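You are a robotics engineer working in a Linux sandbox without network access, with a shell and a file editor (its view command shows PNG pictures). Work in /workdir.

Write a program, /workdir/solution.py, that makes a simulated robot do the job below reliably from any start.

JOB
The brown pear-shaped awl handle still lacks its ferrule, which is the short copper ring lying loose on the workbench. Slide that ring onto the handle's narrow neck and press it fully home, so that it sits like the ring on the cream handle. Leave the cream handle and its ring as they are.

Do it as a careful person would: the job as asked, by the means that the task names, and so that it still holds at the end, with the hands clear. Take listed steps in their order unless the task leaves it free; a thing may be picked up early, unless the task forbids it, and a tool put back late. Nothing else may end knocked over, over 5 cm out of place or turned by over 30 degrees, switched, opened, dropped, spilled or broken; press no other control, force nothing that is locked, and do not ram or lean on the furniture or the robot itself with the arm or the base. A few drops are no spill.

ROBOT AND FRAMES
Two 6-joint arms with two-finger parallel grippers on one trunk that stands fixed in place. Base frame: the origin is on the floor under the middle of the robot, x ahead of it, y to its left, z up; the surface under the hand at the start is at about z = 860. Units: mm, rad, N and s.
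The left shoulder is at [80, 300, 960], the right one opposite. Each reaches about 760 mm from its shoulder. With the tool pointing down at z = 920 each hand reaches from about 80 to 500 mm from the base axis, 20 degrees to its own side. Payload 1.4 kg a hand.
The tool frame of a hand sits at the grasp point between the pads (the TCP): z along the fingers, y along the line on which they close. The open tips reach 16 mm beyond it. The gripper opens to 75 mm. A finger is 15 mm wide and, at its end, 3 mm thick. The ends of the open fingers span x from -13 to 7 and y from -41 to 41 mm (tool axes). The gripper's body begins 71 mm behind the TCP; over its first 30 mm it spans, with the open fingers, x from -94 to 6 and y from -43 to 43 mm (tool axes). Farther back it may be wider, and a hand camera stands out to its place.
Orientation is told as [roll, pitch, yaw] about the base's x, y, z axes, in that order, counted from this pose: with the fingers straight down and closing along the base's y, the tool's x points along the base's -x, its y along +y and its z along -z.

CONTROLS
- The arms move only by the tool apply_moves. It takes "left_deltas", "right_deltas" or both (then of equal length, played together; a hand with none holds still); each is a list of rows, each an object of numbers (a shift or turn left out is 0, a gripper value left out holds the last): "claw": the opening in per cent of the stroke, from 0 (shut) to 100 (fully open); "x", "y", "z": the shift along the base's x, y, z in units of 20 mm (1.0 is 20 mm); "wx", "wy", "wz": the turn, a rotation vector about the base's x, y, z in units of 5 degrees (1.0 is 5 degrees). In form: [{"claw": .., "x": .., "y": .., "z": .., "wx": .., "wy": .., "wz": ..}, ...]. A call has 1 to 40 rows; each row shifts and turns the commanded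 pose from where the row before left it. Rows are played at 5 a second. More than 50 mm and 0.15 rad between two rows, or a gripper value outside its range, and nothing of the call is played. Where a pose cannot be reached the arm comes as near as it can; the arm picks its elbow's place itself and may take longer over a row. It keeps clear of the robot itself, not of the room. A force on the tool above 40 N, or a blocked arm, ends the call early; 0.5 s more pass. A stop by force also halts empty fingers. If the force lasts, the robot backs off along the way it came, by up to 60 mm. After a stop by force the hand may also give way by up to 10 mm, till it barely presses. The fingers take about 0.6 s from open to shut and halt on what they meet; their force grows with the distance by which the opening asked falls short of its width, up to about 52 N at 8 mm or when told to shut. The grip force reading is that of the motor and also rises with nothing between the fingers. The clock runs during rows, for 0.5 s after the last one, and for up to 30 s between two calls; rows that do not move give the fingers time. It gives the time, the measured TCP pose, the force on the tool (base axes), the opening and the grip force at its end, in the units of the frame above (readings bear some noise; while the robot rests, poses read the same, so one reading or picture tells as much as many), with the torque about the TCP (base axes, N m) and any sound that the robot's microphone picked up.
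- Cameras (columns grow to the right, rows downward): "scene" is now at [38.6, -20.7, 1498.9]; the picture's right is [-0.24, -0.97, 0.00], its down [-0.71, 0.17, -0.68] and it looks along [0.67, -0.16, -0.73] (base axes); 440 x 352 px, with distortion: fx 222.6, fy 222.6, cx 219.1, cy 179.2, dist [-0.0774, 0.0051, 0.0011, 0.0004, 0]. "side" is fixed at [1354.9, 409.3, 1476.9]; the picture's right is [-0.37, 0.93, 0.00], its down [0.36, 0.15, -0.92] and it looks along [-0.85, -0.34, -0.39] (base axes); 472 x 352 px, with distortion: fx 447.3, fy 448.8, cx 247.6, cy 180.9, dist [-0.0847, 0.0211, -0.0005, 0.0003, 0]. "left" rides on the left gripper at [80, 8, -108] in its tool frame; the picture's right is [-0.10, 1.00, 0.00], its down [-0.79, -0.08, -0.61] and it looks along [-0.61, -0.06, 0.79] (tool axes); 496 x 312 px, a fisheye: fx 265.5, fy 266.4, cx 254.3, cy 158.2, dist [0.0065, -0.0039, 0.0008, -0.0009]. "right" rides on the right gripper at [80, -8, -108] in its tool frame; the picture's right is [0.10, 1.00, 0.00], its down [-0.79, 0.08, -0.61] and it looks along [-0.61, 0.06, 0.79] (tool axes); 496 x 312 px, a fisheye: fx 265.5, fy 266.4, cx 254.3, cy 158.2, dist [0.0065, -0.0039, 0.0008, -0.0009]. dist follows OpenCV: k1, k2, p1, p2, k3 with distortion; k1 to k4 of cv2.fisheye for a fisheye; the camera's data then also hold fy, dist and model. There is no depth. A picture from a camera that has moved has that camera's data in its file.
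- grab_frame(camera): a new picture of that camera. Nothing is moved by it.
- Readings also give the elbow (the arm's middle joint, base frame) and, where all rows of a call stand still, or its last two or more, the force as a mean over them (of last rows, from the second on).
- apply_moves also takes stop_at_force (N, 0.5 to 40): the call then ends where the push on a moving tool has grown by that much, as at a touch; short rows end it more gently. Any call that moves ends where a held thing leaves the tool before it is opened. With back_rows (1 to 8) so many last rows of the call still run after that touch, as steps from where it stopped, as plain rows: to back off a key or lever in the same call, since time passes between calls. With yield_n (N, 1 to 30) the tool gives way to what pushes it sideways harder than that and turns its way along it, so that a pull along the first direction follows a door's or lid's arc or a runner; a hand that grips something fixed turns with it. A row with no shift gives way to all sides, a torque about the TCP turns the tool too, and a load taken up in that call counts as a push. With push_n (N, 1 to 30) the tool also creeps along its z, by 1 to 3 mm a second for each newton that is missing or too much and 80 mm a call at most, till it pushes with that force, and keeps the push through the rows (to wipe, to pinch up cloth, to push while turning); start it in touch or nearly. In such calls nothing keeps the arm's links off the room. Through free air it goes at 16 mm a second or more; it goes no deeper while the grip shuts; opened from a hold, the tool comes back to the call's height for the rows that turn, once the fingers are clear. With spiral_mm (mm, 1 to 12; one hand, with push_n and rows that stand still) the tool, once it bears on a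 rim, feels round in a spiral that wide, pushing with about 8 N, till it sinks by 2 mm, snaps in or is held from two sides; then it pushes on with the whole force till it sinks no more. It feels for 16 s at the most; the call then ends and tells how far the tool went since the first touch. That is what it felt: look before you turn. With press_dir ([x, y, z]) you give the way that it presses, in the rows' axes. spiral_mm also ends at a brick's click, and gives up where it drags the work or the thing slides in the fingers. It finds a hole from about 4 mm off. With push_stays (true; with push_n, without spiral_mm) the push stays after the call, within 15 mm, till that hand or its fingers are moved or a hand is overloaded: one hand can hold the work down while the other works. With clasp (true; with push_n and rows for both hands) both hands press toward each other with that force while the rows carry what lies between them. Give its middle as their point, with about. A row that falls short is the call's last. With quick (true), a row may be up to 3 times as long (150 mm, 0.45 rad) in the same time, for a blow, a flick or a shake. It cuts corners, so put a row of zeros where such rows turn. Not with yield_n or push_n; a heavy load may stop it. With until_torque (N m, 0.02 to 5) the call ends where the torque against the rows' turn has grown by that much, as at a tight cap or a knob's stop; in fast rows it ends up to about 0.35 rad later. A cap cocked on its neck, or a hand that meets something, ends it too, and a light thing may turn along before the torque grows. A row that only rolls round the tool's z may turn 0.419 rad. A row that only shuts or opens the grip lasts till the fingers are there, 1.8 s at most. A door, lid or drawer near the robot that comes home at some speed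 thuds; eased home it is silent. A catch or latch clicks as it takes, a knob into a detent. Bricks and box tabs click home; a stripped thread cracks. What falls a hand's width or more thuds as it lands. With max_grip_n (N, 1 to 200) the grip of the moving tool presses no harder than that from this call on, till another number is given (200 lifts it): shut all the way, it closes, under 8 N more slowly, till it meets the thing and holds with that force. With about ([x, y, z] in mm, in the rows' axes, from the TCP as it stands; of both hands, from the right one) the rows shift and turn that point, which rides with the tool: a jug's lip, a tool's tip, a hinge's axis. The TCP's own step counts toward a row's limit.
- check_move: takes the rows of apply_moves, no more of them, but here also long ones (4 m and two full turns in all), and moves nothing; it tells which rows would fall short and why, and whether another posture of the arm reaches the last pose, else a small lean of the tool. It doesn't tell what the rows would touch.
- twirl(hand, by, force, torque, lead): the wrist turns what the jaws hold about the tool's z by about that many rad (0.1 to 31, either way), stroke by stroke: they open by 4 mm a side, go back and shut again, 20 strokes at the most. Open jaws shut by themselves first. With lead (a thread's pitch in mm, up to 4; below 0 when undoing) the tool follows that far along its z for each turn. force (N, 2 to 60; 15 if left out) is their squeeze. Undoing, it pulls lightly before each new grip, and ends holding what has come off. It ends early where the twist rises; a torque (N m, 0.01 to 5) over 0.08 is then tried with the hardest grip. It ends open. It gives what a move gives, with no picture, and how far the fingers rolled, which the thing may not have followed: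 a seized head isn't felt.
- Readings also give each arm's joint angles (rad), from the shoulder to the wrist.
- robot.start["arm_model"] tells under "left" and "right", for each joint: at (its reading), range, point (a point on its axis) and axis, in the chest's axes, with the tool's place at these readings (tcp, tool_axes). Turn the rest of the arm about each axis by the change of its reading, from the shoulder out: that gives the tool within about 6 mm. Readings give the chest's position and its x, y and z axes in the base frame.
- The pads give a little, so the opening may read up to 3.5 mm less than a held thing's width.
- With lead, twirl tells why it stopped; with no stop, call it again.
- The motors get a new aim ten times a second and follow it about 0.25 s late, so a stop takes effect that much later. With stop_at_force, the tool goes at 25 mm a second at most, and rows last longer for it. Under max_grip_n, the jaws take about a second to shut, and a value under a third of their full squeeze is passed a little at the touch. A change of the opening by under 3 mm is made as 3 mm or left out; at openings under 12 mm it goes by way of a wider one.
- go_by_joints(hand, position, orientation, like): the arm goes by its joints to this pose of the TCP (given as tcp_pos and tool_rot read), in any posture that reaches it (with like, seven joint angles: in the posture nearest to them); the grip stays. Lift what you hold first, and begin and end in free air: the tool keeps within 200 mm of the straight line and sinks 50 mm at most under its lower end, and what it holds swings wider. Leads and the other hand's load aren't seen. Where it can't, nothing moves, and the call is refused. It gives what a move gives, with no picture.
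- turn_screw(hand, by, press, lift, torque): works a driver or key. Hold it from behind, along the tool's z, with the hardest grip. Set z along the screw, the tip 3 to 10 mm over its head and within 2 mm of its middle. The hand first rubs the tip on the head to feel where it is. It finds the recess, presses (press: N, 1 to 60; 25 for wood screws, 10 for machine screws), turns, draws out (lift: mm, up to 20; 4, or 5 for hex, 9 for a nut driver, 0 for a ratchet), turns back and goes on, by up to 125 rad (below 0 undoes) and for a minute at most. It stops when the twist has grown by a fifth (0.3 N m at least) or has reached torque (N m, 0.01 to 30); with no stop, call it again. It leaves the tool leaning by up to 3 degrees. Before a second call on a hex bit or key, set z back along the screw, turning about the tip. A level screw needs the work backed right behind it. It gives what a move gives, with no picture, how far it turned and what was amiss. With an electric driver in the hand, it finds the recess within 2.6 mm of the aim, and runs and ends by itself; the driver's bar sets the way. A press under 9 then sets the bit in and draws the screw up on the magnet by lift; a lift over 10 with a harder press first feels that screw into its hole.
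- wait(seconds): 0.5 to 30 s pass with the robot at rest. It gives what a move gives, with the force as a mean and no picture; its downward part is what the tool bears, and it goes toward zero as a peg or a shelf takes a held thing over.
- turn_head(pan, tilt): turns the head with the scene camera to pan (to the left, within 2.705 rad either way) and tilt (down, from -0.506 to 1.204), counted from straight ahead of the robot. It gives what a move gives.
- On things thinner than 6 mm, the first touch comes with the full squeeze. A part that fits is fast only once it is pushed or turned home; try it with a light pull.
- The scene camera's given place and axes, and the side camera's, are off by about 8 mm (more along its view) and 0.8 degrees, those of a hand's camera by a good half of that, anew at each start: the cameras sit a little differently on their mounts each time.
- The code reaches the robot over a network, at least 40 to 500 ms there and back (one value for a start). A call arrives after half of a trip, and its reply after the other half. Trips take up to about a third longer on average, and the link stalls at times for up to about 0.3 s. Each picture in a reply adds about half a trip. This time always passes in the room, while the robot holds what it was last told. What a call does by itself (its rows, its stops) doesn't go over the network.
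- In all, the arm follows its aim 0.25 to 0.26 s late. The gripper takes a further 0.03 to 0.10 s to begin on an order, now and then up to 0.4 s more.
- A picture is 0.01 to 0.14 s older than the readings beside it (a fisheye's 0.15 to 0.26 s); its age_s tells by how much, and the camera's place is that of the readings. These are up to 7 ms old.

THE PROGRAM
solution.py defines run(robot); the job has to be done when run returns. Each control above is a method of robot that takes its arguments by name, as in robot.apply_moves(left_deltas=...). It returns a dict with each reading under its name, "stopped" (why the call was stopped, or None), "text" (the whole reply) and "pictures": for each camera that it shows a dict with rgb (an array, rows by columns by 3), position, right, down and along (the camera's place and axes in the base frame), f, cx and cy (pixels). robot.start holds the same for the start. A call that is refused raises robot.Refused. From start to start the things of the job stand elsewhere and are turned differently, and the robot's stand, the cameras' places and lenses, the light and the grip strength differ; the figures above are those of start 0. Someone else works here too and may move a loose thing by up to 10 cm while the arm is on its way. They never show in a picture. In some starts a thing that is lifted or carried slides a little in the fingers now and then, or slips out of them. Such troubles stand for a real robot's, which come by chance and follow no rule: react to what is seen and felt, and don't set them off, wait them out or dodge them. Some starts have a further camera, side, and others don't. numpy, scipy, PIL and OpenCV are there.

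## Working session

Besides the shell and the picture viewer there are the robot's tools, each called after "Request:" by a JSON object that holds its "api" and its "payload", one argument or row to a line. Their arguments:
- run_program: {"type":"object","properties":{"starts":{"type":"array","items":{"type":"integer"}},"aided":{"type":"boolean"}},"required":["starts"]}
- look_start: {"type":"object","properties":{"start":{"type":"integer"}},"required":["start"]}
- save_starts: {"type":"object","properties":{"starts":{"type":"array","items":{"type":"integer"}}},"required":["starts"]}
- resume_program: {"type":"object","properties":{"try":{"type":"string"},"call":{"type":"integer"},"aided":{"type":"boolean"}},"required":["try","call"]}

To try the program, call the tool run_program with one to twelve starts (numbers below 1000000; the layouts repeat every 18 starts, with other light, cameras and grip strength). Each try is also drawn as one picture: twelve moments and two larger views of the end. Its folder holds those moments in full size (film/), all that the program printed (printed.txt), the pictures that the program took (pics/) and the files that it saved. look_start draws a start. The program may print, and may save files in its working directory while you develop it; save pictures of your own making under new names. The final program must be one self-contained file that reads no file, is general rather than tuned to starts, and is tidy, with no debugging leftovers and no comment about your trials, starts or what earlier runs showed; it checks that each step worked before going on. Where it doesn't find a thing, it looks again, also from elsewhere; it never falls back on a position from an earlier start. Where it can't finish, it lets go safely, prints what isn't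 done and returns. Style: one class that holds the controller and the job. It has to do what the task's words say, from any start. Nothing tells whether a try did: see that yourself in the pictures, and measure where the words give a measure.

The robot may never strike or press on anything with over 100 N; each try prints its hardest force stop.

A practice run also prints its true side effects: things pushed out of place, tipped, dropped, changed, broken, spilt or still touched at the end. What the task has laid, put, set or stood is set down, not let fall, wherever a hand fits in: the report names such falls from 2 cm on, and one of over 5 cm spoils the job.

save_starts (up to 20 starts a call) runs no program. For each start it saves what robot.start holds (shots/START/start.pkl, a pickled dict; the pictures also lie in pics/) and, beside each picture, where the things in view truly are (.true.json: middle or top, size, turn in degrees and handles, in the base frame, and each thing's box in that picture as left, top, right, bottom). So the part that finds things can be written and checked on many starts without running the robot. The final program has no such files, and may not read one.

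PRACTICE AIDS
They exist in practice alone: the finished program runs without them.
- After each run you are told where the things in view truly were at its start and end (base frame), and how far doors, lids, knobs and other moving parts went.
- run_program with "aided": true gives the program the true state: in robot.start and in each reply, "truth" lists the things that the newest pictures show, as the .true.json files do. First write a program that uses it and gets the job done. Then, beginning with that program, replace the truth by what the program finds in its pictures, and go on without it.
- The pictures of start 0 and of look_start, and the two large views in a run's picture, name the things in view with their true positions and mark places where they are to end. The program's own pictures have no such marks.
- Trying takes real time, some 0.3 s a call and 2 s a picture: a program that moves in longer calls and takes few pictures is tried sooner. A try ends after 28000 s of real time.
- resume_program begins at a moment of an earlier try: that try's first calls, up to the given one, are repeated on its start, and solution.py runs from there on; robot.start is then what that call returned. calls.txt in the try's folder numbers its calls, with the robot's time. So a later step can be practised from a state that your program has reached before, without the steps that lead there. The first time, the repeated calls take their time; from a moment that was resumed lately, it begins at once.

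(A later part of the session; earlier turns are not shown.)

```bash
cd /workdir && cat part_vision.py && cat part_dev.py exp30.py exp32.py
```

```text
"""Slide the loose copper ring onto the neck of the walnut awl handle and press it home.

Lengths are in mm, forces in N. A part's pose is the middle of its foot and its axis. The arms
read their poses some degrees wrong, so each part is measured by the camera of the hand that goes
for it, again and again on the way.
"""
import cv2
import numpy as np
from scipy.interpolate import CubicSpline
from scipy.ndimage import gaussian_filter1d
from scipy.spatial.transform import Rotation as Rot

UP = np.array([0.0, 0.0, 1.0])
BENCH_Z = 860.0

# The parts: the handle's radius over its height, its neck with the pilot hole, and the ring.
PROFILE = CubicSpline(
    [0, 2, 5, 9, 14, 19, 25, 31, 37, 43, 49, 55, 60, 63.5, 66],
    [11.5, 14.4, 16.6, 18.1, 19.15, 19.3, 18.8, 17.35, 15.2, 12.5, 10.55, 9.8, 10.5, 10.7, 10.35],
    bc_type="natural")
WAIST_Z, SHOULDER_Z, TOP_Z = 56.0, 66.0, 80.0
NECK_R, PILOT_R = 6.25, 1.5
RING_R, BORE_R, RING_H = 7.95, 6.3, 14.0


# ---------------------------------------------------------------- geometry and cameras

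def unit(v):
    return v / (np.linalg.norm(v, axis=-1, keepdims=True) + 1e-12)


def turn(vector):
    return Rot.from_rotvec(vector).as_matrix()


def turn_between(start, end):
    return Rot.from_matrix(end @ start.T).as_rotvec()


def project(pic, points):
    """Pixels of points in a hand camera's fisheye picture."""
    d = points - pic["position"]
    x, y, k = d @ pic["right"], d @ pic["down"], pic["dist"]
    r = np.hypot(x, y) + 1e-9
    t = np.arctan2(r, d @ pic["along"])
    s = t * t
    gain = t * (1 + s * (k[0] + s * (k[1] + s * (k[2] + s * k[3])))) / r
    return np.stack([pic["cx"] + pic["f"] * x * gain, pic["cy"] + pic["fy"] * y * gain], -1)


def rays(pic, pixels):
    lens = np.array([[pic["f"], 0, pic["cx"]], [0, pic["fy"], pic["cy"]], [0, 0, 1]])
    flat = cv2.fisheye.undistortPoints(pixels.reshape(-1, 1, 2).astype(float), lens, pic["dist"])
    flat = flat.reshape(pixels.shape)
    return unit(flat[..., :1] * pic["right"] + flat[..., 1:] * pic["down"] + pic["along"])


def sample(image, pixels):
    """The image's values at any array of pixels."""
    count = pixels.size // 2
    grid = np.resize(pixels.astype(np.float32), (count // 1000 + 1, 1000, 2))
    values = cv2.remap(image, grid, None, cv2.INTER_LINEAR, borderMode=cv2.BORDER_REPLICATE)
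    return values.reshape(-1, *image.shape[2:])[:count].reshape(pixels.shape[:-1] + image.shape[2:])


def hidden(pic, points):
    """Whether points are masked or outside the picture."""
    return sample(pic["mask"], project(pic, points)) > 0.5


def cover(pic, points):
    """Mask what the hull of the points hides."""
    hull = cv2.convexHull(np.round(project(pic, points)).astype(np.int32))
    cv2.fillConvexPoly(pic["mask"], hull, 1.0)
    cv2.polylines(pic["mask"], [hull], True, 1.0, 4)


def hue(rgb):
    """Yellowness of a warm colour: high on walnut, low on the red bench."""
    return np.clip((rgb[..., 1] - rgb[..., 2]) / (np.abs(rgb[..., 0] - rgb[..., 2]) + 10), 0, 0.7)


def cone(pic, point, degrees, step, scales):
    """Places around the line of sight to a point."""
    sight = point - pic["position"]
    side = unit(np.cross(sight, UP))
    above = unit(np.cross(side, sight))
    half = np.linalg.norm(sight) * np.radians(degrees)
    a, b = (g.reshape(-1, 1) for g in np.meshgrid(*[np.arange(-half, half, step)] * 2))
    return np.vstack([pic["position"] + (sight + a * side + b * above) * s for s in scales])


def level(pic, height, step):
    """Places at a height that the picture shows within an arm's length and a half."""
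    rows, columns = pic["mask"].shape
    pixels = np.stack(np.meshgrid(np.arange(6, columns - 6, step), np.arange(6, rows - 6, step)), -1)
    sight = rays(pic, pixels.reshape(-1, 2))
    distance = (height - pic["position"][2]) / np.minimum(sight[:, 2], -1e-3)
    return (pic["position"] + sight * distance[:, None])[(distance > 0) & (distance < 750)]


def peaks(places, scores, count, gap):
    """The best places with their scores, no two within the gap."""
    found, scores = [], scores.copy()
    while len(found) < count and len(scores) and np.isfinite(scores.max()):
        best = scores.argmax()
        found.append((places[best], scores[best]))
        scores[np.linalg.norm(places - places[best], axis=1) < gap] = -np.inf
    return found


def axes_seen(pic, point, axis):
    """The point's distance from the camera along and across an axis, and two ways across it."""
    sight = point - pic["position"]
    across = sight - (sight @ axis) * axis
    return sight @ axis, np.linalg.norm(across), unit(across), np.cross(axis, unit(across))


# ---------------------------------------------------------------- fitting outlines to edges

def slopes(pic, points, normals, moves):
    """Pixel shifts of outline points along their normals for each of some unit moves."""
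    pixels = project(pic, points)
    return np.stack([np.sum((project(pic, points + 0.1 * m) - pixels) * normals, 1) * 10 for m in moves], 1)


def strips(pic, pixels, normals, width):
    """Colours across an outline, in half pixels."""
    across = pixels[:, None] + np.arange(-width - 4, width + 4.01, 0.5)[:, None] * normals[:, None]
    along = (normals[:, ::-1] * [1, -1])[:, None]
    return sum(sample(pic["image"], across + k * along) for k in (-1, 0, 1)) / 3


def derivative(values, blur):
    return gaussian_filter1d(values, 2 * blur, 1, order=1) * 5 * blur


def on_strips(strength, offsets):
    """Each strip's strength at an offset in pixels from its middle."""
    last = strength.shape[1] - 1
    at = np.clip(last / 2 + 2 * offsets, 0, last - 1e-3)
    index, strip = at.astype(int), np.arange(len(strength))
    return strength[strip, index] * (1 + index - at) + strength[strip, index + 1] * (at - index)


def best_move(strength, slope, width, weight, drift):
    """The move that lays an outline on the strongest edges, held back by a weighted prior."""
    random = np.random.default_rng(0)
    shape = np.linalg.cholesky(np.linalg.inv(slope.T @ slope / len(slope) + np.diag((weight * width / 2) ** 2)))
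    best = np.zeros(len(weight))
    for k in range(7):
        moves = best + 0.45 * width / 2 ** k * random.normal(size=(1500 if k < 2 else 400, len(best))) @ shape.T
        moves[0] = best
        value = on_strips(strength, moves @ slope.T).sum(1) - 0.15 * np.sum(((drift + moves) * weight) ** 2, 1)
        best = moves[value.argmax()]
    return best


def mount_shift(pic, position, rotation, opening):
    """How far the camera sits from its told place, in tool axes, from the edges of the fingers."""
    points, tangents = [], []
    for side in (1, -1):
        for z in np.arange(-32, 12.1, 2):
            points.append([np.interp(z, [-32, 12], [-38.2, -7.6]), side * opening / 2, z])
            tangents.append([0.57, 0, 0.82])
        for z in np.arange(-43, 12.1, 1.5):
            thickness = np.interp(z, [-41, -26, -11, 4, 16], [19.2, 12.8, 6.7, 4.1, 1.2])
            points.append([6.8, side * (opening / 2 + thickness), z])
            tangents.append([0, -side * 0.3, 0.95])
        for y in (-0.5, 0, 0.5):
            points.append([5.5, side * (opening / 2 + y), 16])
            tangents.append([0, 1, 0])
    points, tangents = np.array(points) @ rotation.T + position, np.array(tangents) @ rotation.T
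    shift = np.zeros(3)
    for width, blur in ((16, 2.0), (5, 1.0), (2, 0.8)):
        pixels = project(pic, points - shift)
        normals = unit(project(pic, points - shift + 0.1 * tangents) - pixels)[:, ::-1] * [1, -1]
        change = derivative(strips(pic, pixels, normals, width), blur)
        edge = np.sqrt(change.mean(-1) ** 2 + 3 * (change[..., 0] - change[..., 1]) ** 2)
        slope = slopes(pic, points - shift, normals, np.eye(3))
        shift -= best_move(edge / (edge + 30), slope, width, np.zeros(3), np.zeros(3))
    return rotation.T @ shift


# ---------------------------------------------------------------- the handle

def handle_score(pic, feet, axis):
    """How well a handle standing at each of the feet explains the picture's hues."""
    hues = hue(cv2.GaussianBlur(pic["image"], (0, 0), 1))

    def at(points):
        return sample(hues, project(pic, points))

    sight = unit(feet + 40 * axis - pic["position"])
    side = unit(np.cross(sight, axis))
    below = np.cross(sight, side)
    heights = np.linspace(8, 63, 9)[:, None]
    middles, radii = feet[:, None] + heights * axis, PROFILE(heights)
    inside = at(middles)
    steps = [np.minimum(at(middles + s * (radii - 3.5)), inside) - at(middles + s * (radii + 4.5))
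             for s in (side[:, None], -side[:, None])]
    for angle in (-0.7, 0, 0.7):
        way, belly = np.cos(angle) * below + np.sin(angle) * side, feet + 17 * axis
        steps.append((at(belly + 14 * way) - at(belly + 24 * way))[:, None])
    steps = np.clip(np.hstack(steps), -0.05, 0.12)
    return steps.mean(1) - 0.35 * steps.std(1) - 0.4 * inside.std(1)


def brownness(pic, foot, axis):
    """How red and dark a handle is beside the grey gripper: above zero for walnut, below for maple."""
    third = pic["mask"].shape[1] // 3
    grey = np.median(pic["image"][4:-4, third:-third][pic["mask"][4:-4, third:-third] > 0.5], 0)
    body = np.median(sample(pic["image"], project(pic, foot + np.linspace(14, 46, 7)[:, None] * axis)), 0)
    return np.log((body + 5) / (grey + 5)) @ [1, -1.2, 0]


def handle_outline(pic, foot, axis, neck):
    """Evenly spread points of the handle's silhouette, and their outward normals in the picture."""
    along, across, away, side = axes_seen(pic, foot, axis)
    body = np.r_[np.arange(0, 12, 0.15), np.arange(12, SHOULDER_Z, 0.5)]
    stub = np.arange(SHOULDER_Z + 0.5, TOP_Z, 0.5)
    z, radius, flare = np.r_[body, stub], np.r_[PROFILE(body), 0 * stub + neck], np.r_[PROFILE(body, 1), 0 * stub]
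    cosine = (flare * (along + z) - radius) / across
    z, radius, flare, cosine = (v[np.abs(cosine) < 1, None] for v in (z, radius, flare, cosine))
    points, normals = [], []
    for sign in (1, -1):
        out = cosine * away + sign * np.sqrt(1 - cosine ** 2) * side
        points.append(foot + z * axis + radius * out)
        normals.append(unit(out - flare * axis))
    angle = (np.arange(48)[:, None] + 0.5) * np.pi / 24
    out = np.cos(angle) * away + np.sin(angle) * side
    for z, radius in ((0, PROFILE(0)), (SHOULDER_Z, PROFILE(SHOULDER_Z)), (TOP_Z, neck)):
        points.append(foot + z * axis + radius * out)
        normal = unit(np.cross(np.cross(axis, out), points[-1] - pic["position"]))
        normals.append(normal * np.sign(np.sum(normal * out, 1, keepdims=True)))
    points, normals = np.vstack(points), np.vstack(normals)

    beside = points + 0.3 * normals
    lines = beside[:, None] + np.arange(-24, 25)[:, None] * unit(beside - pic["position"])[:, None] - foot
    z = lines @ axis
    solid = np.where(z > SHOULDER_Z, neck, PROFILE(np.clip(z, 0, SHOULDER_Z))) * (z > 0) * (z < TOP_Z)
    free = (np.sum(lines ** 2, -1) - z ** 2 >= solid ** 2).all(1) & ~hidden(pic, points)
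    pixels, keep = project(pic, points), []
    for k in range(len(points)):
        if free[k]:
            keep.append(k)
            free &= np.sum((pixels - pixels[k]) ** 2, 1) > 2.5 ** 2
    points, normals, pixels = points[keep], normals[keep], pixels[keep]
    tangents = project(pic, points + 0.1 * np.cross(normals, unit(points - pic["position"]))) - pixels
    flat = unit(tangents)[:, ::-1] * [1, -1]
    return points, flat * np.sign(np.sum(flat * (project(pic, points + 0.1 * normals) - pixels), 1, keepdims=True))


def edge_offsets(edge):
    """Where each strip's nearest strong edge lies, in pixels from its middle, and a weight for it."""
    offsets = (np.arange(edge.shape[1]) - edge.shape[1] // 2) / 2
    peak = np.zeros(edge.shape, bool)
    peak[:, 1:-1] = (edge[:, 1:-1] >= edge[:, :-2]) & (edge[:, 1:-1] >= edge[:, 2:])
    index = np.clip((peak * edge * np.exp(-offsets ** 2 / 4.5)).argmax(1), 1, edge.shape[1] - 2)
    before, top, after = (edge[np.arange(len(edge)), index + k] for k in (-1, 0, 1))
    fraction = np.clip((after - before) / np.maximum(2 * top - before - after, 1e-6), -2, 2) / 4
    return offsets[index] + fraction, top / (top + 0.2)


def fit_handle(pic, foot, up, neck, doubt):
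    """Lay the handle's outline on the picture's edges, first by search and then by least squares.
    Its lean along the view shows poorly, so that is held to up within doubt (degrees).
    Gives foot, axis and quality."""
    expected, axis = foot + 40 * up, up
    weight = np.array([0.1, 0.1, 0.1, 0.25, 1 / doubt])
    for width, blur in ((8, 1.5), (4, 1.0), (2, 0.8), (2, 0.8), (2, 0.8), (2, 0.8)):
        points, normals = handle_outline(pic, foot, axis, neck)
        if len(points) < 20:
            return foot, axis, 0.0
        colours = strips(pic, project(pic, points), normals, width)
        change = derivative(colours, blur) / (gaussian_filter1d(colours, 4 * blur + 4, 1) + 10)
        edge = np.sqrt(change.mean(-1) ** 2 + 6 * np.sum(np.diff(change) ** 2, -1))
        strength = edge / (edge + 0.3)
        middle = foot + 40 * axis
        hinges = np.array(axes_seen(pic, middle, axis)[2:])
        slope = slopes(pic, points, normals, [*np.eye(3), *(np.radians(np.cross(h, points - middle)) for h in hinges)])
        drift = np.r_[middle - expected, hinges @ np.degrees(np.cross(up, axis))]
        if width > 2:
            fall = np.maximum(-derivative(hue(colours), blur), 0)
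            move = best_move(strength + 0.7 * fall / (fall + 0.1), slope, width, weight, drift)
        else:
            offsets, trust = edge_offsets(edge)
            move = np.zeros(5)
            for _ in range(5):
                pull = slope.T * 4 * trust ** 2 / (1 + ((offsets - slope @ move) / 0.35) ** 2)
                move = np.linalg.solve(pull @ slope + np.diag(weight ** 2), pull @ offsets - weight ** 2 * drift)
        axis = turn(np.radians(move[3:] @ hinges)) @ axis
        foot = middle + move[:3] - 40 * axis
    on, inside, outside = (on_strips(strength, slope @ move + d).mean() for d in (0, -2.5, 2.5))
    return foot, axis, on - (inside + outside) / 2


# ---------------------------------------------------------------- the ring

def ring_score(pic, tops, axis):
    """How much brighter the rim is than the bore, for a ring with its top at each place; less
    where the wall below is not a darker red."""
    logs = np.log(cv2.GaussianBlur(pic["image"], (0, 0), 0.6) + 10)
    light = logs @ np.float32([0.6, 0.3, 0.1])
    angle = np.arange(12) * np.pi / 6
    around = np.stack([np.cos(angle), np.sin(angle), 0 * angle], 1) @ turn(np.cross(axis, UP))
    bore = sample(light, project(pic, tops[:, None] + np.vstack([3.6 * around[::2], np.zeros(3)])))
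    rim = sample(light, project(pic, tops[:, None] + 7.6 * around))
    near = unit(np.cross(axis, np.cross(axis, tops - pic["position"])))
    wall = sample(logs, project(pic, tops + RING_R * near - 8 * axis))
    doubts = np.maximum(0.7 - wall[:, 0] + wall[:, 1], 0) + np.maximum(0.2 - rim.mean(1) + wall @ [0.6, 0.3, 0.1], 0)
    return np.sort(rim)[:, :8].mean(1) - np.sort(bore)[:, 2:].mean(1) - doubts


def ring_layers(sight, eye, axis, recess):
    """Shares of background, bore, rim and shaded wall in each ray from an eye (told from the
    ring's foot), and each ray's distance from the ring's axis. With a recess, the neck's end
    with its pilot hole lies that deep in the bore."""
    def within(distance, radius):
        return np.clip(0.5 - (distance - radius) / (1.5 * np.hypot(*np.gradient(distance)) + 1e-6), 0, 1)

    height = eye @ axis
    away = unit(height * axis - eye)
    x, y, z = sight @ away, sight @ np.cross(axis, away), sight @ axis
    flat = np.hypot(x, y)
    side, ahead, fall = -(eye @ away) * y / flat, -(eye @ away) * x / flat, np.minimum(z / flat, -1e-3)

    def beyond(z):
        return np.clip((z - height) / fall - ahead, -60, 60)

    at_top = np.hypot(side, beyond(RING_H))
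    nearest = np.hypot(side, np.clip(0, beyond(RING_H), beyond(0)))
    top, bore = within(at_top, RING_R), within(at_top, BORE_R)
    rim, wall = top - bore, np.maximum(within(nearest, RING_R) - top, 0)
    across = np.clip(side / RING_R, -1, 1)
    rise = np.clip((height + fall * (ahead - RING_R * np.sqrt(1 - across ** 2))) / RING_H, 0, 1) ** 2
    layers = [1 - top - wall, bore, bore * across, bore * across ** 2, rim, rim * across, rim * beyond(RING_H) / RING_R]
    for knot in np.linspace(-1, 1, 7):
        band = wall * np.maximum(0, 1 - 3 * np.abs(across - knot))
        layers += [band * rise, band * (1 - rise)]
    if recess is not None:
        at_end = np.hypot(side, beyond(RING_H - recess))
        layers += [np.minimum(within(at_end, BORE_R), bore), within(at_end, PILOT_R)]
    return np.stack(layers, -1).astype(np.float32), nearest


def fit_ring(pic, foot, axis, recess=None, doubt=(50.0, 4.0), rounds=9):
    """Match a drawn and blurred ring to the picture, its distance and lean held within doubt
    (mm, degrees). Gives foot, axis, quality and recess."""
    middle = foot + RING_H / 2 * axis
    distance = np.linalg.norm(middle - pic["position"])
    scale, centre = pic["f"] / distance, project(pic, middle)
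    half = int(10.6 * scale + 4)
    size, corner = 2 * half + 1, np.round(centre) - half
    pixels = corner + np.stack(np.meshgrid(*[np.arange(size)] * 2), -1).reshape(-1, 2)
    colours = sample(pic["image"], pixels)
    sight = rays(pic, corner + np.stack(np.meshgrid(*[np.arange(2 * size) / 2 - 0.25] * 2), -1)).astype(np.float32)
    a, b = ((pixels - centre) / half).T
    smooth = np.stack([1 + 0 * a, a, b, a * a, a * b, b * b], 1)
    hinges = np.array(axes_seen(pic, middle, axis)[2:])
    view = unit(middle - pic["position"])
    ways = np.array([hinges[1], np.cross(view, hinges[1]), view])

    def pose(x):
        tilted = turn(np.radians(x[3:5] @ hinges)) @ axis
        return middle + x[:3] @ ways - RING_H / 2 * tilted, tilted

    def drawn(x):
        place, tilted = pose(x)
        layers, nearest = ring_layers(sight, pic["position"] - place, tilted, None if recess is None else x[6])
        layers = cv2.GaussianBlur(layers, (0, 0), 2 * max(x[5], 0.2))
        layers = layers.reshape(size, 2, size, 2, -1).mean((1, 3)).reshape(size * size, -1)
        return np.hstack([layers[:, :1] * smooth, layers[:, 1:]]), nearest[::2, ::2].ravel()

    def misfit(basis):
        basis, wanted = basis * weight[:, None], colours * weight[:, None]
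        return basis @ np.linalg.solve(basis.T @ basis + 0.01 * np.eye(basis.shape[1]), basis.T @ wanted) - wanted

    def residuals(x, noise):
        return np.r_[misfit(drawn(x)[0]).ravel() / noise, x[2] / doubt[0], x[3:5] / doubt[1], (x[5] - 0.9) / 0.5]

    x = np.array([0, 0, 0, 0, 0, 0.9] + ([] if recess is None else [recess]))
    probes = np.array([0.05, 0.05, 0.01 * distance, 0.5, 0.5, 0.025, 0.05])[:len(x)]
    limits = np.array([1, 1, 0.06 * distance, 4, 4, 0.3, 0.6])[:len(x)]
    weight = window = np.clip((RING_R + 1 - drawn(x)[1]) * scale + 3, 0, 1) * (1 - sample(pic["mask"], pixels))
    if np.sum(window > 0.5) < 40:
        return foot, axis, 0.0, recess
    for k in range(rounds):
        if k in (2, 4):
            error = np.linalg.norm(misfit(drawn(x)[0]), axis=1) / np.maximum(weight, 1e-3)
            weight = window / np.hypot(1, error / (2.5 * np.median(error[window > 0.5]) + 1e-3))
        noise = np.sqrt(3 * np.sum(misfit(drawn(x)[0]) ** 2) / np.sum(weight ** 2)) + 1e-3
        now = residuals(x, noise)
        slope = np.stack([(residuals(x + d, noise) - now) / d.sum() for d in np.diag(probes)], 1)
        step = -np.linalg.solve(slope.T @ slope + 1e-6 * np.eye(len(x)), slope.T @ now)
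        x = x + step / max(1, np.max(np.abs(step) / limits))
    quality = 1 - np.sum(misfit(drawn(x)[0]) ** 2) / (np.sum(misfit(smooth) ** 2) + 1e-3)
    return *pose(x), quality, None if recess is None else x[6]


import pickle, traceback
np.set_printoptions(suppress=True, precision=1, linewidth=220)


class Dev(FerruleJob):
    REPEAT = 0
    SPY = False

    def __init__(self, robot):
        super().__init__(robot)
        self.out, self.D, self.T, self.tag, self.n = open("log.txt", "w"), [], {}, "", 0
        self.stats = []
        self.upd(robot.start)
        grab, moves = robot.grab_frame, robot.apply_moves

        class Proxy:
            start, Refused = robot.start, robot.Refused

            def grab_frame(_, **k):
                r = grab(**k); self.n += 1; self.upd(r); return r

            def apply_moves(_, **k):
                r = moves(**k); self.n += 1
                odd = [l for l in r["text"].split("\n") if "sound" in l or "heard" in l]
                if r["stopped"] or odd: self.log("STOP", r["stopped"], odd, {k: v for k, v in r.items() if "heard" in k or "sound" in k})
                return r
        self.robot = Proxy()
        for name in ("fetch_ring", "fetch_handle", "put_ring_on", "press_home", "tidy_up", "take_ring", "carry_handle", "search", "find_handle_again"):
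            self.wrap(name)

    def wrap(self, name):
        f = getattr(self, name)

        def g(*a, **k):
            self.log("==", name); old, self.tag = self.tag, name
            r = f(*a, **k)
            self.tag = old; self.log("== end", name, r, "t", self.reading["t"])
            return r
        setattr(self, name, g)

    def upd(self, r):
        for t in r.get("truth", []):
            if t["name"] == "walnut awl handle": self.T.update(handle=np.array(t["centre"]), htilt=t["tilt"])
            if t["name"] == "copper ferrule" and t["centre"][0] < 790: self.T.update(ring=np.array(t["centre"]), rtilt=t["tilt"])

    def log(self, *a):
        print(self.n, *[round(float(x), 2) if isinstance(x, (float, np.floating)) else x for x in a], file=self.out, flush=True)

    def note(self, what, *a):
        T = self.T if len(self.T) == 4 else None
        if what == "righted": self.stats.append("%d/%d:%d" % (a[1], a[2], a[0][2]))
        if what == "trouble" and a[0]: self.stats.append(a[0])
        if what in ("ring", "handle"):
            if self.D: self.D[-1].setdefault("fits", []).append((what, *a[:3]))
            a = (a[0], np.degrees(a[1][:2]), *a[2:])
            if T: a = (*a, "true", T[what], T[what[0] + "tilt"])
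        if what in ("ring?", "handle?") and T: a = (*a, "off", a[0] - T[what[:-1]] + [0, 0, 7 if what == "ring?" else 40])
        if what == "held": a = (a[0], np.degrees(np.arctan2(-a[1][0], -a[1][2])), a[2])
        if what in ("at", "dragged", "eased", "pushed", "righted", "deeper", "over", "recess") and T: a = (*a, "true", self.bearings(self.fitter, T["handle"]) @ (T["ring"] - T["handle"] - [0, 0, 47]), T["handle"], T["htilt"], T["rtilt"])
        if what in ("lifted", "carried", "stood") and T: a = (T["handle"], T["htilt"], self.pose(self.helper)[0], self.opening(self.helper))
        self.log(what, *a)

    def look(self, hand):
        pic = super().look(hand)
        keep = {k: v for k, v in pic.items() if k not in ("image", "mask")}
        self.D.append(dict(tag=self.tag + str(self.n), cam=hand, pic=keep, mask=pic["mask"] > .5, T=dict(self.T), pose=self.pose(hand), width=self.opening(hand), n=self.n, held=self.held))
        return pic

    def move(self, hand, position, rotation=None, *a, **k):
        p0 = self.pose(hand)[0]
        ok = super().move(hand, position, rotation, *a, **k)
        B = self.bearings(hand, p0)
        self.log("   mv", hand, B @ (position - p0), "err", B @ (self.pose(hand)[0] - position), "" if rotation is None else np.degrees(B @ turn_between(rotation, self.pose(hand)[1])), "r %d z %d w %.1f" % (self.radius(hand, position), position[2], self.opening(hand)))
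        return ok

    def spy(self, hand):
        if self.SPY: self.look(hand) if hand == self.helper else self.robot.grab_frame(camera=hand)
        return ""

    def repeat(self, hand, attempt):
        return attempt < self.REPEAT

    def after(self, up):
        pic = self.look(self.fitter)
        seen = self.see_handle(pic, self.handle, up, 6.0, 0.5)
        if seen: self.recess(pic, *seen)

    def guarded(self, job):
        try:
            job(self)
        except Exception:
            self.log(traceback.format_exc()); print(traceback.format_exc()[-400:])
        print(*self.stats)
        pickle.dump(self.D, open("data.pkl", "wb"))


def run(robot):
    s = Dev(robot); s.guarded(Dev.run)


def run(robot):
    s = Dev(robot); s.SPY = True; s.REPEAT = 5; s.guarded(Dev.run)
```

```bash
cd /workdir && sed -n 272,378p part_job.py
```

```text
    def find_rings(self, pic):
        """Feet of what may be the loose ring, each with a merit: hopeless below 0, sure above 1."""
        tops = level(pic, BENCH_Z + RING_H, 0.7)
        tops = tops[~hidden(pic, tops) & self.within_reach(tops, RING_REACH + 40)]
        for top, score in peaks(tops, ring_score(pic, tops, UP), 4, 30):
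            foot, _, quality, _ = fit_ring(pic, top - RING_H * UP, UP, rounds=6)
            merit = (score - 0.1 - max(0, 0.9 - quality) - 0.01 * max(0, abs(foot[2] - BENCH_Z) - 30)) / 0.32
            self.note("ring?", foot, score, quality, merit)
            yield merit / (1 + sum(np.linalg.norm(foot - miss) < 40 for miss in self.misses)), foot

    def find_handles(self, pic):
        """Feet of what may be the brown handle, each with a merit: hopeless below 0, sure above 1."""
        feet = level(pic, BENCH_Z + 40, 2.5) - 40 * UP
        feet = feet[~hidden(pic, feet + 30 * UP) & self.within_reach(feet, HANDLE_REACH + 60)]
        for place, score in peaks(feet, handle_score(pic, feet, UP), 6, 40):
            foot, axis, quality = fit_handle(pic, place, UP, self.neck(), 2.0)
            doubts = 1.5 * max(0, 0.08 - brownness(pic, foot, axis)) + 0.005 * max(0, abs(foot[2] - BENCH_Z) - 30)
            self.note("handle?", foot, score, quality, brownness(pic, foot, axis), (quality + score - doubts - 0.2) / 0.09)
            if self.within_reach(foot, HANDLE_REACH + 20):
                yield (quality + score - doubts - 0.2) / 0.09, foot

    def search(self, find, first):
        """Look over the bench from one place after another, with the first hand and then the
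        other, till a find is sure. Gives the best find and the hand that saw it."""
        best, found = 0.0, (None, None)
        for hand in sorted(HANDS, key=lambda hand: hand != first):
            for swing in LOOKOUTS:
                self.raise_arm(hand, swing)
                for merit, foot in find(self.look(hand)):
                    if merit > best:
                        best, found = merit, (foot, hand)
                if best > 1:
                    break
            if best < 1 or hand != first:
                self.raise_arm(hand)
            if best > 0.5:
                break
        return found

    def note(self, *things):
        pass

    # ------------------------------------------------------------ picking up and setting down

    def approach(self, hand, see, foot, grasp, opening, tolerance):
        """Close in on a part along the fingers, measuring it at each step. Gives its pose, or None
        if it is lost from sight. grasp(foot, up) is the hand's pose at the part."""
        up, back, degrees = UP, 130.0, 10.0
        for k in range(14):
            goal, rotation = grasp(foot, up)
            moved = self.move(hand, goal - back * rotation[:, 2], rotation, opening)
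            seen = see(self.look(hand), foot, up, degrees) if moved else None
            if seen is None:
                break
            foot, up = seen[0], unit(min(k, 2) * up + seen[1])
            position, rotation = self.pose(hand)
            miss = grasp(foot, up)[0] - position
            self.note("miss", self.bearings(hand, foot, up) @ miss)
            if np.linalg.norm(self.bearings(hand, foot, up) @ miss / tolerance) < 1 + 0.04 * k:
                return foot, up
            astray, ahead = np.hypot(*(miss @ rotation)[:2]), miss @ rotation[:, 2]
            back = max(ahead, 45) if astray > 8 + 0.2 * ahead else 0.0 if ahead < 22 else 0.36 * ahead
            degrees = 5.0 if ahead > 60 else 3.0
        self.back_off(hand, max(10, 100 - back))
        return None

    def set_down(self, hand, place, opening):
        """Lower what the hand holds till it stands, let go and draw back. Gives the hand's place
        as it let go."""
        rotation = self.pose(hand)[1]
        for _ in range(10):
            height = self.pose(hand)[0][2]
            self.move(hand, np.r_[place[:2], height - 9], rotation, touching=True, pace=5)
            self.note("lowered", self.pose(hand)[0][2] - height, self.pose(hand)[0][2] - place[2])
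            if height - self.pose(hand)[0][2] < 3.5:
                break
        self.note("stood", self.spy(hand))
        position = self.pose(hand)[0]
        self.shift(hand, 1.0 * UP, touching=True)
        self.grip(hand, opening)
        self.back_off(hand, 100)
        return position

    def work_place(self, ring):
        """Where the handle is to stand for the fitting: where it is if the fitter can press there,
        or else on the bare bench where the ring lay, as far in as is needed."""
        if self.radius(self.fitter, self.handle) < PRESS_REACH:
            return self.handle
        inward = np.clip(self.radius(self.fitter, ring) - WORK_RADIUS, 0, 85)
        return ring - inward * self.bearings(self.fitter, ring)[0]

    def take_ring(self, foot):
        """Grip the ring by its upper part, so that its lower end stays free, and lift it."""
        hand = self.fitter
        above_neck = self.work_place(foot) * [1, 1, 0] + (BENCH_Z + TOP_Z + 22) * UP
        least = self.least_tilt(hand, above_neck, range(26, 45), spare=35) + 4

        def grasp(foot, up):
            rotation = self.posture(hand, foot, self.least_tilt(hand, foot + 20 * up, range(least, 50), up, 15), up)
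            return foot + [-2.5, 0, 5] @ self.bearings(hand, foot, up) - rotation @ TIP, rotation

        found = self.approach(hand, self.see_ring, foot, grasp, 38.0, [2.5, 2.5, 1.6])
        if found is None:
            self.misses.append(foot)
            return False
        foot, up = found
```

```bash
cd /workdir && ls runs | tail -25 && cat runs/028_start42/log.txt | tail -70
```

```text
022_start7
023_start19
023_start21
023_start7
024_start18
025_start18
026_start19
026_start21
027_start36
027_start38
027_start40
027_start41
027_start42
027_start44
027_start45
027_start47
027_start48
027_start49
027_start52
027_start53
028_start41
028_start42
028_start44
028_start45
028_start49
188 handle? [ 504.2 -116.4  854.5] 0.02 0.03 -0.5 -11.27 off [-108.8 -123.4   18.5]
188 handle? [ 803.2 -174.   860. ] 0.01 0.0 0.13 -2.09 off [ 190.2 -181.    24. ]
188 handle? [518.9 158.9 860.6] 0.01 0.04 -0.53 -11.84 off [-94.1 151.9  24.6]
188 handle? [383.8  15.9 863.9] 0.01 0.03 -0.36 -9.08 off [-229.2    8.9   27.9]
189    mv right [ -26.5 -140.9    0.2] err [ 1.  -2.2 -1.8] [-0.1  0.  -0.2] r 400 z 1080 w 74.6
190 handle? [ 850.1 -289.2  873.8] 0.04 0.25 -0.11 -2.04 off [ 237.1 -296.2   37.8]
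190 handle? [ 674.1 -670.7  859.6] 0.03 0.05 0.43 -1.41 off [  61.1 -677.7   23.6]
190 handle? [ 576.  -484.1  859.8] 0.03 0.1 0.75 -0.88 off [ -37.  -491.1   23.8]
190 handle? [ 667.1 -539.6  861.3] 0.02 0.09 0.08 -0.96 off [  54.1 -546.6   25.3]
190 handle? [ 489.4 -503.5  859.1] 0.02 0.05 -0.19 -5.89 off [-123.6 -510.5   23.1]
190 handle? [ 701.3 -704.2  854.7] 0.02 0.07 0.52 -1.28 off [  88.3 -711.2   18.7]
191    mv right [-84.3 243.4   1.8] err [-3.4  2.5 -0.7] [0.2 0.3 0.4] r 400 z 1080 w 74.6
192 handle? [ 840.8 -273.2  864.8] 0.09 0.25 -0.21 -3.34 off [ 227.8 -280.2   28.8]
192 handle? [567.6 212.3 859.8] 0.04 0.08 -0.59 -12.1 off [-45.4 205.3  23.8]
192 handle? [528.1 271.7 860.9] 0.03 0.0 -0.62 -13.44 off [-84.9 264.7  24.9]
192 handle? [201.2 269.5 856. ] 0.02 0.07 -0.36 -8.4 off [-411.8  262.5   20. ]
192 handle? [203.1 171.2 859.1] 0.02 0.09 -0.34 -8.05 off [-409.9  164.2   23.1]
192 handle? [454.3 259.8 870.4] 0.02 0.0 -0.56 -12.65 off [-158.7  252.8   34.4]
193    mv right [ -82.8 -245.3    0.7] err [-1.  -1.2  1.1] [-0.3  0.1 -0.5] r 400 z 1080 w 74.6
193 == end search (None, None) t 255.1
193 == end carry_handle False t 255.1
193 == carry_handle
193 == search
194    mv left [ -23.7 -138.1    0.2] err [ 0.3 -1.4  0.6] [-0.1  0.  -0.6] r 400 z 1080 w 75.0
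195 handle? [715.2 442.7 852.4] 0.06 0.14 -0.2 -4.73 off [102.2 435.7  16.4]
195 handle? [591.3 348.8 853.1] 0.06 0.07 -0.17 -4.95 off [-21.7 341.8  17.1]
195 handle? [ 794.2 -128.3  865.6] 0.05 0.12 -0.3 -6.73 off [ 181.2 -135.3   29.6]
195 handle? [676.7 419.2 854.7] 0.04 0.12 -0.2 -5.08 off [ 63.7 412.2  18.7]
195 handle? [ 753.9 -193.6  860. ] 0.04 0.0 0.31 -1.8 off [ 140.9 -200.6   24. ]
195 handle? [ 725.4 -161.5  860. ] 0.03 0.0 0.33 -1.85 off [ 112.4 -168.5   24. ]
196    mv left [-25.5 138.3  -0.6] err [-1.2  0.2  1.6] [-0.1  0.2  0.2] r 400 z 1080 w 75.0
197 handle? [788.8 533.  860.2] 0.07 0.05 -0.27 -6.63 off [175.8 526.   24.2]
197 handle? [724.7 495.5 857.8] 0.06 0.05 -0.25 -6.57 off [111.7 488.5  21.8]
197 handle? [610.7 426.1 852.8] 0.06 0.07 -0.23 -5.95 off [ -2.3 419.1  16.8]
197 handle? [ 797.  -138.4  867.1] 0.04 0.15 -0.37 -7.61 off [ 184.  -145.4   31.1]
197 handle? [688.6 470.2 855.9] 0.04 0.06 -0.28 -7.13 off [ 75.6 463.2  19.9]
197 handle? [734.1 -75.8 863.2] 0.03 0.14 -0.07 -2.83 off [121.1 -82.8  27.2]
198    mv left [ -80.9 -242.6   -1.6] err [ 1.  -1.3 -2.1] [-0.1  0.2 -0.1] r 400 z 1080 w 75.0
199 handle? [ 841.2 -306.2  868.4] 0.03 0.23 -0.1 -2.4 off [ 228.2 -313.2   32.4]
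199 handle? [ 815.9 -170.5  860. ] 0.02 0.0 -0.29 -8.04 off [ 202.9 -177.5   24. ]
199 handle? [267.4 -58.8 865.4] 0.02 0.09 -0.18 -5.32 off [-345.6  -65.8   29.4]
199 handle? [ 206.5 -232.1  861.4] 0.01 0.12 -0.13 -4.32 off [-406.5 -239.1   25.4]
199 handle? [ 203.8 -295.6  849.4] 0.01 0.1 -0.13 -4.45 off [-409.2 -302.6   13.4]
199 handle? [ 193.3 -353.7  861.4] 0.01 0.03 -0.14 -5.38 off [-419.7 -360.7   25.4]
200    mv left [-83.4 242.4   2.1] err [-0.5 -0.5 -1.4] [-0.1  0.2  0.2] r 400 z 1080 w 75.0
201    mv right [-25.1 138.9  -1.2] err [-0.1  1.9  0. ] [0.2 0.1 0. ] r 400 z 1080 w 74.6
202 handle? [ 844.9 -278.7  869.1] 0.08 0.25 -0.2 -3.16 off [ 231.9 -285.7   33.1]
202 handle? [ 501.1 -116.9  857.7] 0.02 0.02 -0.55 -12.2 off [-111.9 -123.9   21.7]
202 handle? [514.3 152.  864.7] 0.02 0.04 -0.56 -12.19 off [-98.7 145.   28.7]
202 handle? [557.  198.7 862.3] 0.01 0.03 -0.6 -13.14 off [-56.  191.7  26.3]
202 handle? [ 796.  -174.2  860. ] 0.01 0.0 0.1 -2.13 off [ 183.  -181.2   24. ]
202 handle? [717.6 321.  851.7] 0.01 0.0 -0.21 -7.02 off [104.6 314.   15.7]
203    mv right [ -25.4 -138.9    0. ] err [ 1.6 -3.5  0.1] [ 0.   0.1 -0.2] r 400 z 1080 w 74.6
204 handle? [ 851.8 -290.   873.5] 0.04 0.27 -0.1 -1.85 off [ 238.8 -297.    37.5]
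204 handle? [ 488.9 -499.4  859.8] 0.02 0.03 -0.19 -6.16 off [-124.1 -506.4   23.8]
204 handle? [ 679.9 -676.5  862.1] 0.02 0.03 0.5 -1.61 off [  66.9 -683.5   26.1]
204 handle? [ 669.1 -541.2  860.7] 0.02 0.09 0.09 -0.95 off [  56.1 -548.2   24.7]
204 handle? [ 573.1 -480.5  865.1] 0.02 0.09 0.92 -0.98 off [ -39.9 -487.5   29.1]
204 handle? [ 570.2 -198.   865. ] 0.02 0.04 -0.5 -11.17 off [ -42.8 -205.    29. ]
205    mv right [-85.9 244.2  -0.1] err [-0.9  3.2 -1.2] [0.1 0.2 0.2] r 400 z 1080 w 74.6
206 handle? [ 836.1 -271.1  864.9] 0.09 0.24 -0.19 -3.04 off [ 223.1 -278.1   28.9]
206 handle? [648.3 445.1 856. ] 0.04 0.0 -0.63 -13.56 off [ 35.3 438.1  20. ]
206 handle? [565.6 210.8 855.7] 0.04 0.06 -0.58 -12.09 off [-47.4 203.8  19.7]
206 handle? [487.5 234.5 864.6] 0.03 0.0 -0.34 -8.89 off [-125.5  227.5   28.6]
206 handle? [462.  268.1 859.5] 0.03 -0.0 -0.56 -12.59 off [-151.   261.1   23.5]
206 handle? [508.6 270.7 858.8] 0.02 0.0 0.03 -2.76 off [-104.4  263.7   22.8]
207    mv right [ -84.6 -244.5    1.2] err [ 0.1 -2.8 -0.7] [-0.   0.1 -0.3] r 400 z 1080 w 74.6
207 == end search (None, None) t 278.0
207 == end carry_handle False t 278.0
207 == end tidy_up None t 278.0
```

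```bash
cd /workdir && for d in runs/026_start19 runs/027_start42 runs/027_start44 runs/028_start42 runs/028_start44; do echo "## $d"; grep -n -B7 -A5 "left the tool" $d/log.txt | cut -c1-210; done
```

```text
## runs/026_start19
## runs/027_start42
## runs/027_start44
## runs/028_start42
248-170 miss [ 13.2   0.9 -15.6]
249-171    mv left [ 13.6   0.5 -15.4] err [-2.  -1.2 -1.4] [-0.1  0.3 -0.2] r 579 z 920 w 75.0
250-172 handle [503.2 -76.5 864.5] [ 2.  -0.3] 0.24 true [505. -77. 900.] 0
251-172 miss [3.4 1.  1. ]
252-173 gripped 20.6
253-174    mv left [ 0.  0. 20.] err [-2.3 -0.8 -5.1]  r 582 z 945 w 20.6
254-175 lifted [505. -78. 914.] 2 [501.6 -75.6 940.2] 20.6
255:176 STOP stopped in row 9 (left hand): the held thing left the tool; the commanded pose is now the measured one [] {}
256-176    mv left [-72.9 122.    5.1] err [ 16.  -27.4  -1.3] [ 0.1  0.3 -3.1] r 521 z 945 w 0.0
257-177 carried [616.   7. 876.] 101 [519.5  33.3 944. ] 0.0
258-179    mv left [-75.1   1.4  66. ] err [0.7 1.4 0.4]  r 456 z 1009 w 75.0
259-179 == end carry_handle False t 231.8
260-179 == carry_handle
## runs/028_start44
91-39 held [ 7.   0.7 22.7] 30.01 0.96
92-39 handle? [ 844.7 -298.   866.3] 0.09 0.32 -0.25 -3.13 off [ 169.7 -286.     6.3]
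93-39 handle? [ 515.4 -142.9  854.9] 0.03 0.03 -0.13 -4.95 off [-159.6 -130.9   -5.1]
94-39 handle? [791.7 278.5 861.6] 0.03 0.04 0.2 -1.51 off [116.7 290.5   1.6]
95-39 handle? [668.7  84.2 857.6] 0.02 0.06 0.18 -1.34 off [-6.3 96.2 -2.4]
96-39 handle? [725.8 -85.5 867.2] 0.02 0.09 -0.16 -5.05 off [ 50.8 -73.5   7.2]
97-39 handle? [ 526.  -105.7  859. ] 0.02 0.02 -0.4 -9.82 off [-149.   -93.7   -1. ]
98:40 STOP stopped in row 7 (right hand): the held thing left the tool; the commanded pose is now the measured one ['heard: thud'] {'heard': 'thud'}
99-40    mv right [ -26.  -137.8   -3.7] err [-1.9  0.5  0.3] [ 0.1  0.2 -0.3] r 400 z 1080 w 0.0
100-41 handle? [680.7 -13.9 852.9] 0.11 0.31 0.26 2.41 off [ 5.7 -1.9 -7.1]
101-41 handle? [ 833.5 -304.8  860. ] 0.07 0.0 -0.02 -3.16 off [ 158.5 -292.8    0. ]
102-41 handle? [ 565.9 -491.3  862.3] 0.03 0.07 0.84 -1.1 off [-109.1 -479.3    2.3]
103-41 handle? [ 674.8 -700.2  863.4] 0.02 0.07 0.59 -1.17 off [  -0.2 -688.2    3.4]
```

```bash
cd /workdir && for d in runs/026_start19 runs/027_start42 runs/027_start44 runs/028_start42 runs/028_start44 runs/027_start36 runs/027_start53; do echo "## $d"; grep -E "gripped|lifted|carried|stood|lowered" $d/log.txt | cut -c1-210; done; ls runs/028_start42; cat runs/028_start42/calls.txt | sed -n 170,180p | cut -c1-300
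```

```text
## runs/026_start19
35 gripped 20.7
38 lowered -8.2 10.7
39 lowered -7.5 3.2
40 lowered -1.1 2.1
96 gripped 20.0
99 lowered -4.0 14.0
100 lowered -0.3 13.7
## runs/027_start42
53 gripped 19.9
56 lowered -1.0 17.9
352 gripped 20.2
355 lowered -10.3 9.3
356 lowered -10.4 -1.1
357 lowered -1.6 -2.7
## runs/027_start44
52 gripped 19.7
55 lowered -1.2 13.3
112 gripped 19.7
115 lowered -12.1 6.2
116 lowered -6.7 -0.5
117 lowered -0.2 -0.7
## runs/028_start42
33 gripped 20.2
35 lifted [524.  65. 918.] 1 [526.6  64.2 939.5] 19.4
37 carried [511. -70. 918.] 1 [511.4 -73.7 940.5] 19.4
38 lowered -10.8 7.8
39 lowered -6.9 0.9
40 lowered -0.5 0.4
41 stood [515. -73. 900.] 0 [515.8 -75.3 922.3] 19.4
173 gripped 20.6
175 lifted [505. -78. 914.] 2 [501.6 -75.6 940.2] 20.6
177 carried [616.   7. 876.] 101 [519.5  33.3 944. ] 0.0
## runs/028_start44
50 gripped 19.7
52 lifted [674. -11. 912.] 1 [675.2 -11.4 930.6] 19.7
54 carried [510. -72. 917.] 1 [510.7 -73.4 935.1] 19.7
55 lowered -10.6 7.2
56 lowered -6.7 0.5
57 lowered -0.3 0.2
58 stood [513. -75. 900.] 1 [513.2 -75.  917.5] 19.7
259 gripped 19.7
261 lifted [501. -84. 916.] 1 [503.1 -84.2 933.8] 19.7
263 carried [673. -16. 918.] 1 [675.4 -14.9 934.7] 19.4
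264 lowered -9.3 8.6
265 lowered -8.5 0.1
266 lowered -0.4 -0.3
267 stood [675. -15. 900.] 1 [677.2 -14.7 916.5] 19.4
## runs/027_start36
53 gripped 19.5
56 lowered -10.1 6.8
57 lowered -3.9 2.9
58 lowered -0.7 2.2
115 gripped 19.5
118 lowered -14.5 1.5
119 lowered -5.7 -4.2
120 lowered 0.0 -4.2
## runs/027_start53
65 gripped 19.9
68 lowered -10.3 6.8
69 lowered -8.6 -1.8
70 lowered -0.3 -2.1
126 gripped 19.8
129 lowered -14.6 5.0
130 lowered -2.4 2.6
calls.txt
data.pkl
film
film.png
log.txt
pics
printed.txt
solution.py
170 219.4 s grab_frame
171 221.2 s apply_moves
172 221.3 s grab_frame
173 223.1 s apply_moves
174 224.9 s apply_moves
175 225.1 s grab_frame
176 228.1 s apply_moves
177 228.2 s grab_frame
178 229.8 s apply_moves
179 231.8 s apply_moves
180 234.1 s apply_moves
```

```bash
cd /workdir && for d in runs/026_start19:96 runs/027_start42:53 runs/027_start44:52; do n=${d#*:}; d=${d%:*}; echo "## $d"; grep -A14 -E "^$n gripped" $d/log.txt | cut -c1-210; done; cat runs/028_start42/printed.txt | tail -30 | cut -c1-400
```

```text
## runs/026_start19
96 gripped 20.0
97    mv left [ 0.  0. 20.] err [-1.   0.2 -3.4]  r 579 z 931 w 18.4
98    mv left [ -6.3 217.    3.4] err [-2.   0.7 -2. ] [-0.   0.4  0.5] r 611 z 931 w 18.4
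99    mv left [ 1.6 -1.4 -9. ] err [ 1.7 -1.6  5. ] [-0.  -1.1 -0.3] r 611 z 920 w 18.4
99 lowered -4.0 14.0
100    mv left [-1.7  1.6 -9. ] err [2.3 0.9 8.7] [-0.  -1.3  0.1] r 611 z 916 w 18.4
100 lowered -0.3 13.7
101    mv left [0. 0. 1.] err [ 0.4 -0.5 -0.3]  r 614 z 926 w 18.4
103    mv left [-76.9  -1.7  63.9] err [ 2.1 -1.3  2.2]  r 537 z 990 w 75.0
104 handle [640.2 105.1 845.2] [-0.6 -0.6] 0.26 true [644.  99. 900.] 0
104 == end carry_handle True t 162.8
105    mv left [-155.6  111.4   87.4] err [ 1.3  2.1 -0.2] [0.3 0.1 0.4] r 400 z 1080 w 75.0
105 == end tidy_up None t 166.1
## runs/027_start42
53 gripped 19.9
54    mv left [ 0.  0. 20.] err [-1.2  0.8 -3. ]  r 523 z 942 w 19.7
55    mv left [  50.1 -129.5    3. ] err [-0.  -2.2 -1.1] [ 0.   0.1 -0.1] r 587 z 942 w 18.4
56    mv left [-0.5  2.1 -9. ] err [5.6 0.9 8. ] [-0.2 -1.9  0.1] r 587 z 932 w 18.4
56 lowered -1.0 17.9
57    mv left [0. 0. 1.] err [0.1 0.2 0.3]  r 592 z 941 w 18.4
59    mv left [-77.6   1.8  63. ] err [0.4 0.7 0.9]  r 515 z 1005 w 74.6
60 handle [514.8 -74.9 868. ] [-3.1  4.1] 0.32 true [518. -75. 900.] 0
60 == end carry_handle True t 79.6
61    mv left [-193.8  237.4   74.1] err [-0.7  1.6 -0.9] [ 0.  -0.  -0.2] r 400 z 1080 w 74.6
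61 == end fetch_handle None t 83.5
61 == put_ring_on
62    mv right [-67.3  -0.   84. ] err [-0.8  0.3 -1.2] [0.1 0.2 0. ] r 467 z 995 w 15.3
63    mv right [-61.1  91.3  19.9] err [-0.7 -0.6  0.1] [ 0.1  0.1 -0.2] r 416 z 1014 w 15.3
64 held [ 5.7 -0.1 21.3] 30.8 0.97
## runs/027_start44
52 gripped 19.7
53    mv left [ 0.  0. 20.] err [-0.6  0.3 -6.9]  r 690 z 937 w 19.7
54    mv left [-118.5 -128.7    6.9] err [-1.2 -1.  -5.5] [ 0.1  0.6 -0. ] r 585 z 937 w 17.8
55    mv left [ 1.   1.2 -9. ] err [3.2 0.6 7.8] [ 0.  -1.4 -0. ] r 585 z 922 w 17.8
55 lowered -1.2 13.3
56    mv left [0. 0. 1.] err [ 0.3 -1.1  1.1]  r 589 z 931 w 17.8
58    mv left [-90.5   0.3  42.5] err [1.2 1.4 1.9]  r 498 z 975 w 74.5
59 handle [516.4 -73.2 860.1] [1.1 0.6] 0.22 true [518. -75. 900.] 0
59 == end carry_handle True t 76.4
60    mv left [-4.9 -0.  12.3] err [ 0.5 -0.5  2.2]  r 495 z 990 w 74.5
61    mv left [-174.9  238.8   87.8] err [-1.9 -0.4 -0.8] [-0.1 -0.1 -0.2] r 400 z 1080 w 74.5
61 == end fetch_handle None t 81.5
61 == put_ring_on
62    mv right [-69.2  -0.   86.2] err [-0.9 -0.1 -0.4] [0.1 0.6 0.1] r 465 z 994 w 15.4
63    mv right [-57.9  93.4  20.5] err [-2.5 -0.2  0. ] [-0.1  0.2 -0.1] r 417 z 1014 w 15.4
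The handle is not back in its place.
The ring is pressed home.
8/4:-10 9/6:-8 7/3:-10 10/4:-9 6/5:-10 8/8:-11
```

```bash
cd /workdir && ls && grep -l "resume" *.py | head; ls runs | head -70
```

```text
cands.pkl
common.py
dataset.py
exp1.py
exp10.py
exp11.py
exp2.py
exp20.py
exp21.py
exp22.py
exp3.py
exp30.py
exp31.py
exp32.py
exp4.py
exp5.py
exp6.py
exp7.py
exp8.py
exp9.py
exp_head.py
exp_head2.py
hc.pkl
hfits.pkl
kin.py
mod.py
part_dev.py
part_job.py
part_job_fing.py
part_job_old.py
part_vision.py
part_vision_old.py
pics
probe_head.py
rfits.pkl
runs
shots
show.py
solution.py
start0
strip.py
t_depth.py
t_feat.py
t_feat2.py
t_find.py
t_find2.py
t_find3.py
t_find4.py
t_finger.py
t_finger2.py
t_fric.py
t_glob.py
t_glob2.py
t_handle.py
t_held.py
t_held2.py
t_held3.py
t_hfit.py
t_hfit2.py
t_moves.py
t_moves2.py
t_moves3.py
t_new.py
t_on.py
t_profile.py
t_r45.py
t_reach.py
t_ring.py
t_ring2.py
t_seat.py
t_tap.py
tools_truth.py
vh.py
vis.py
vis2.py
vr.py
vw.py
002_start0
003_start0
004_start0
005_start1
005_start13
005_start16
005_start22
005_start3
005_start5
005_start6
005_start9
006_start10
007_start10
008_start10
009_start7
010_start7
011_start7
012_start7
013_start24
013_start7
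014_start7
015_start7
016_start7
017_start7
018_start7
019_start19
019_start21
019_start7
020_start21
020_start7
021_start19
021_start21
021_start7
022_start19
022_start7
023_start19
023_start21
023_start7
024_start18
025_start18
026_start19
026_start21
027_start36
027_start38
027_start40
027_start41
027_start42
027_start44
027_start45
027_start47
027_start48
027_start49
027_start52
027_start53
028_start41
028_start42
028_start44
028_start45
028_start49
```

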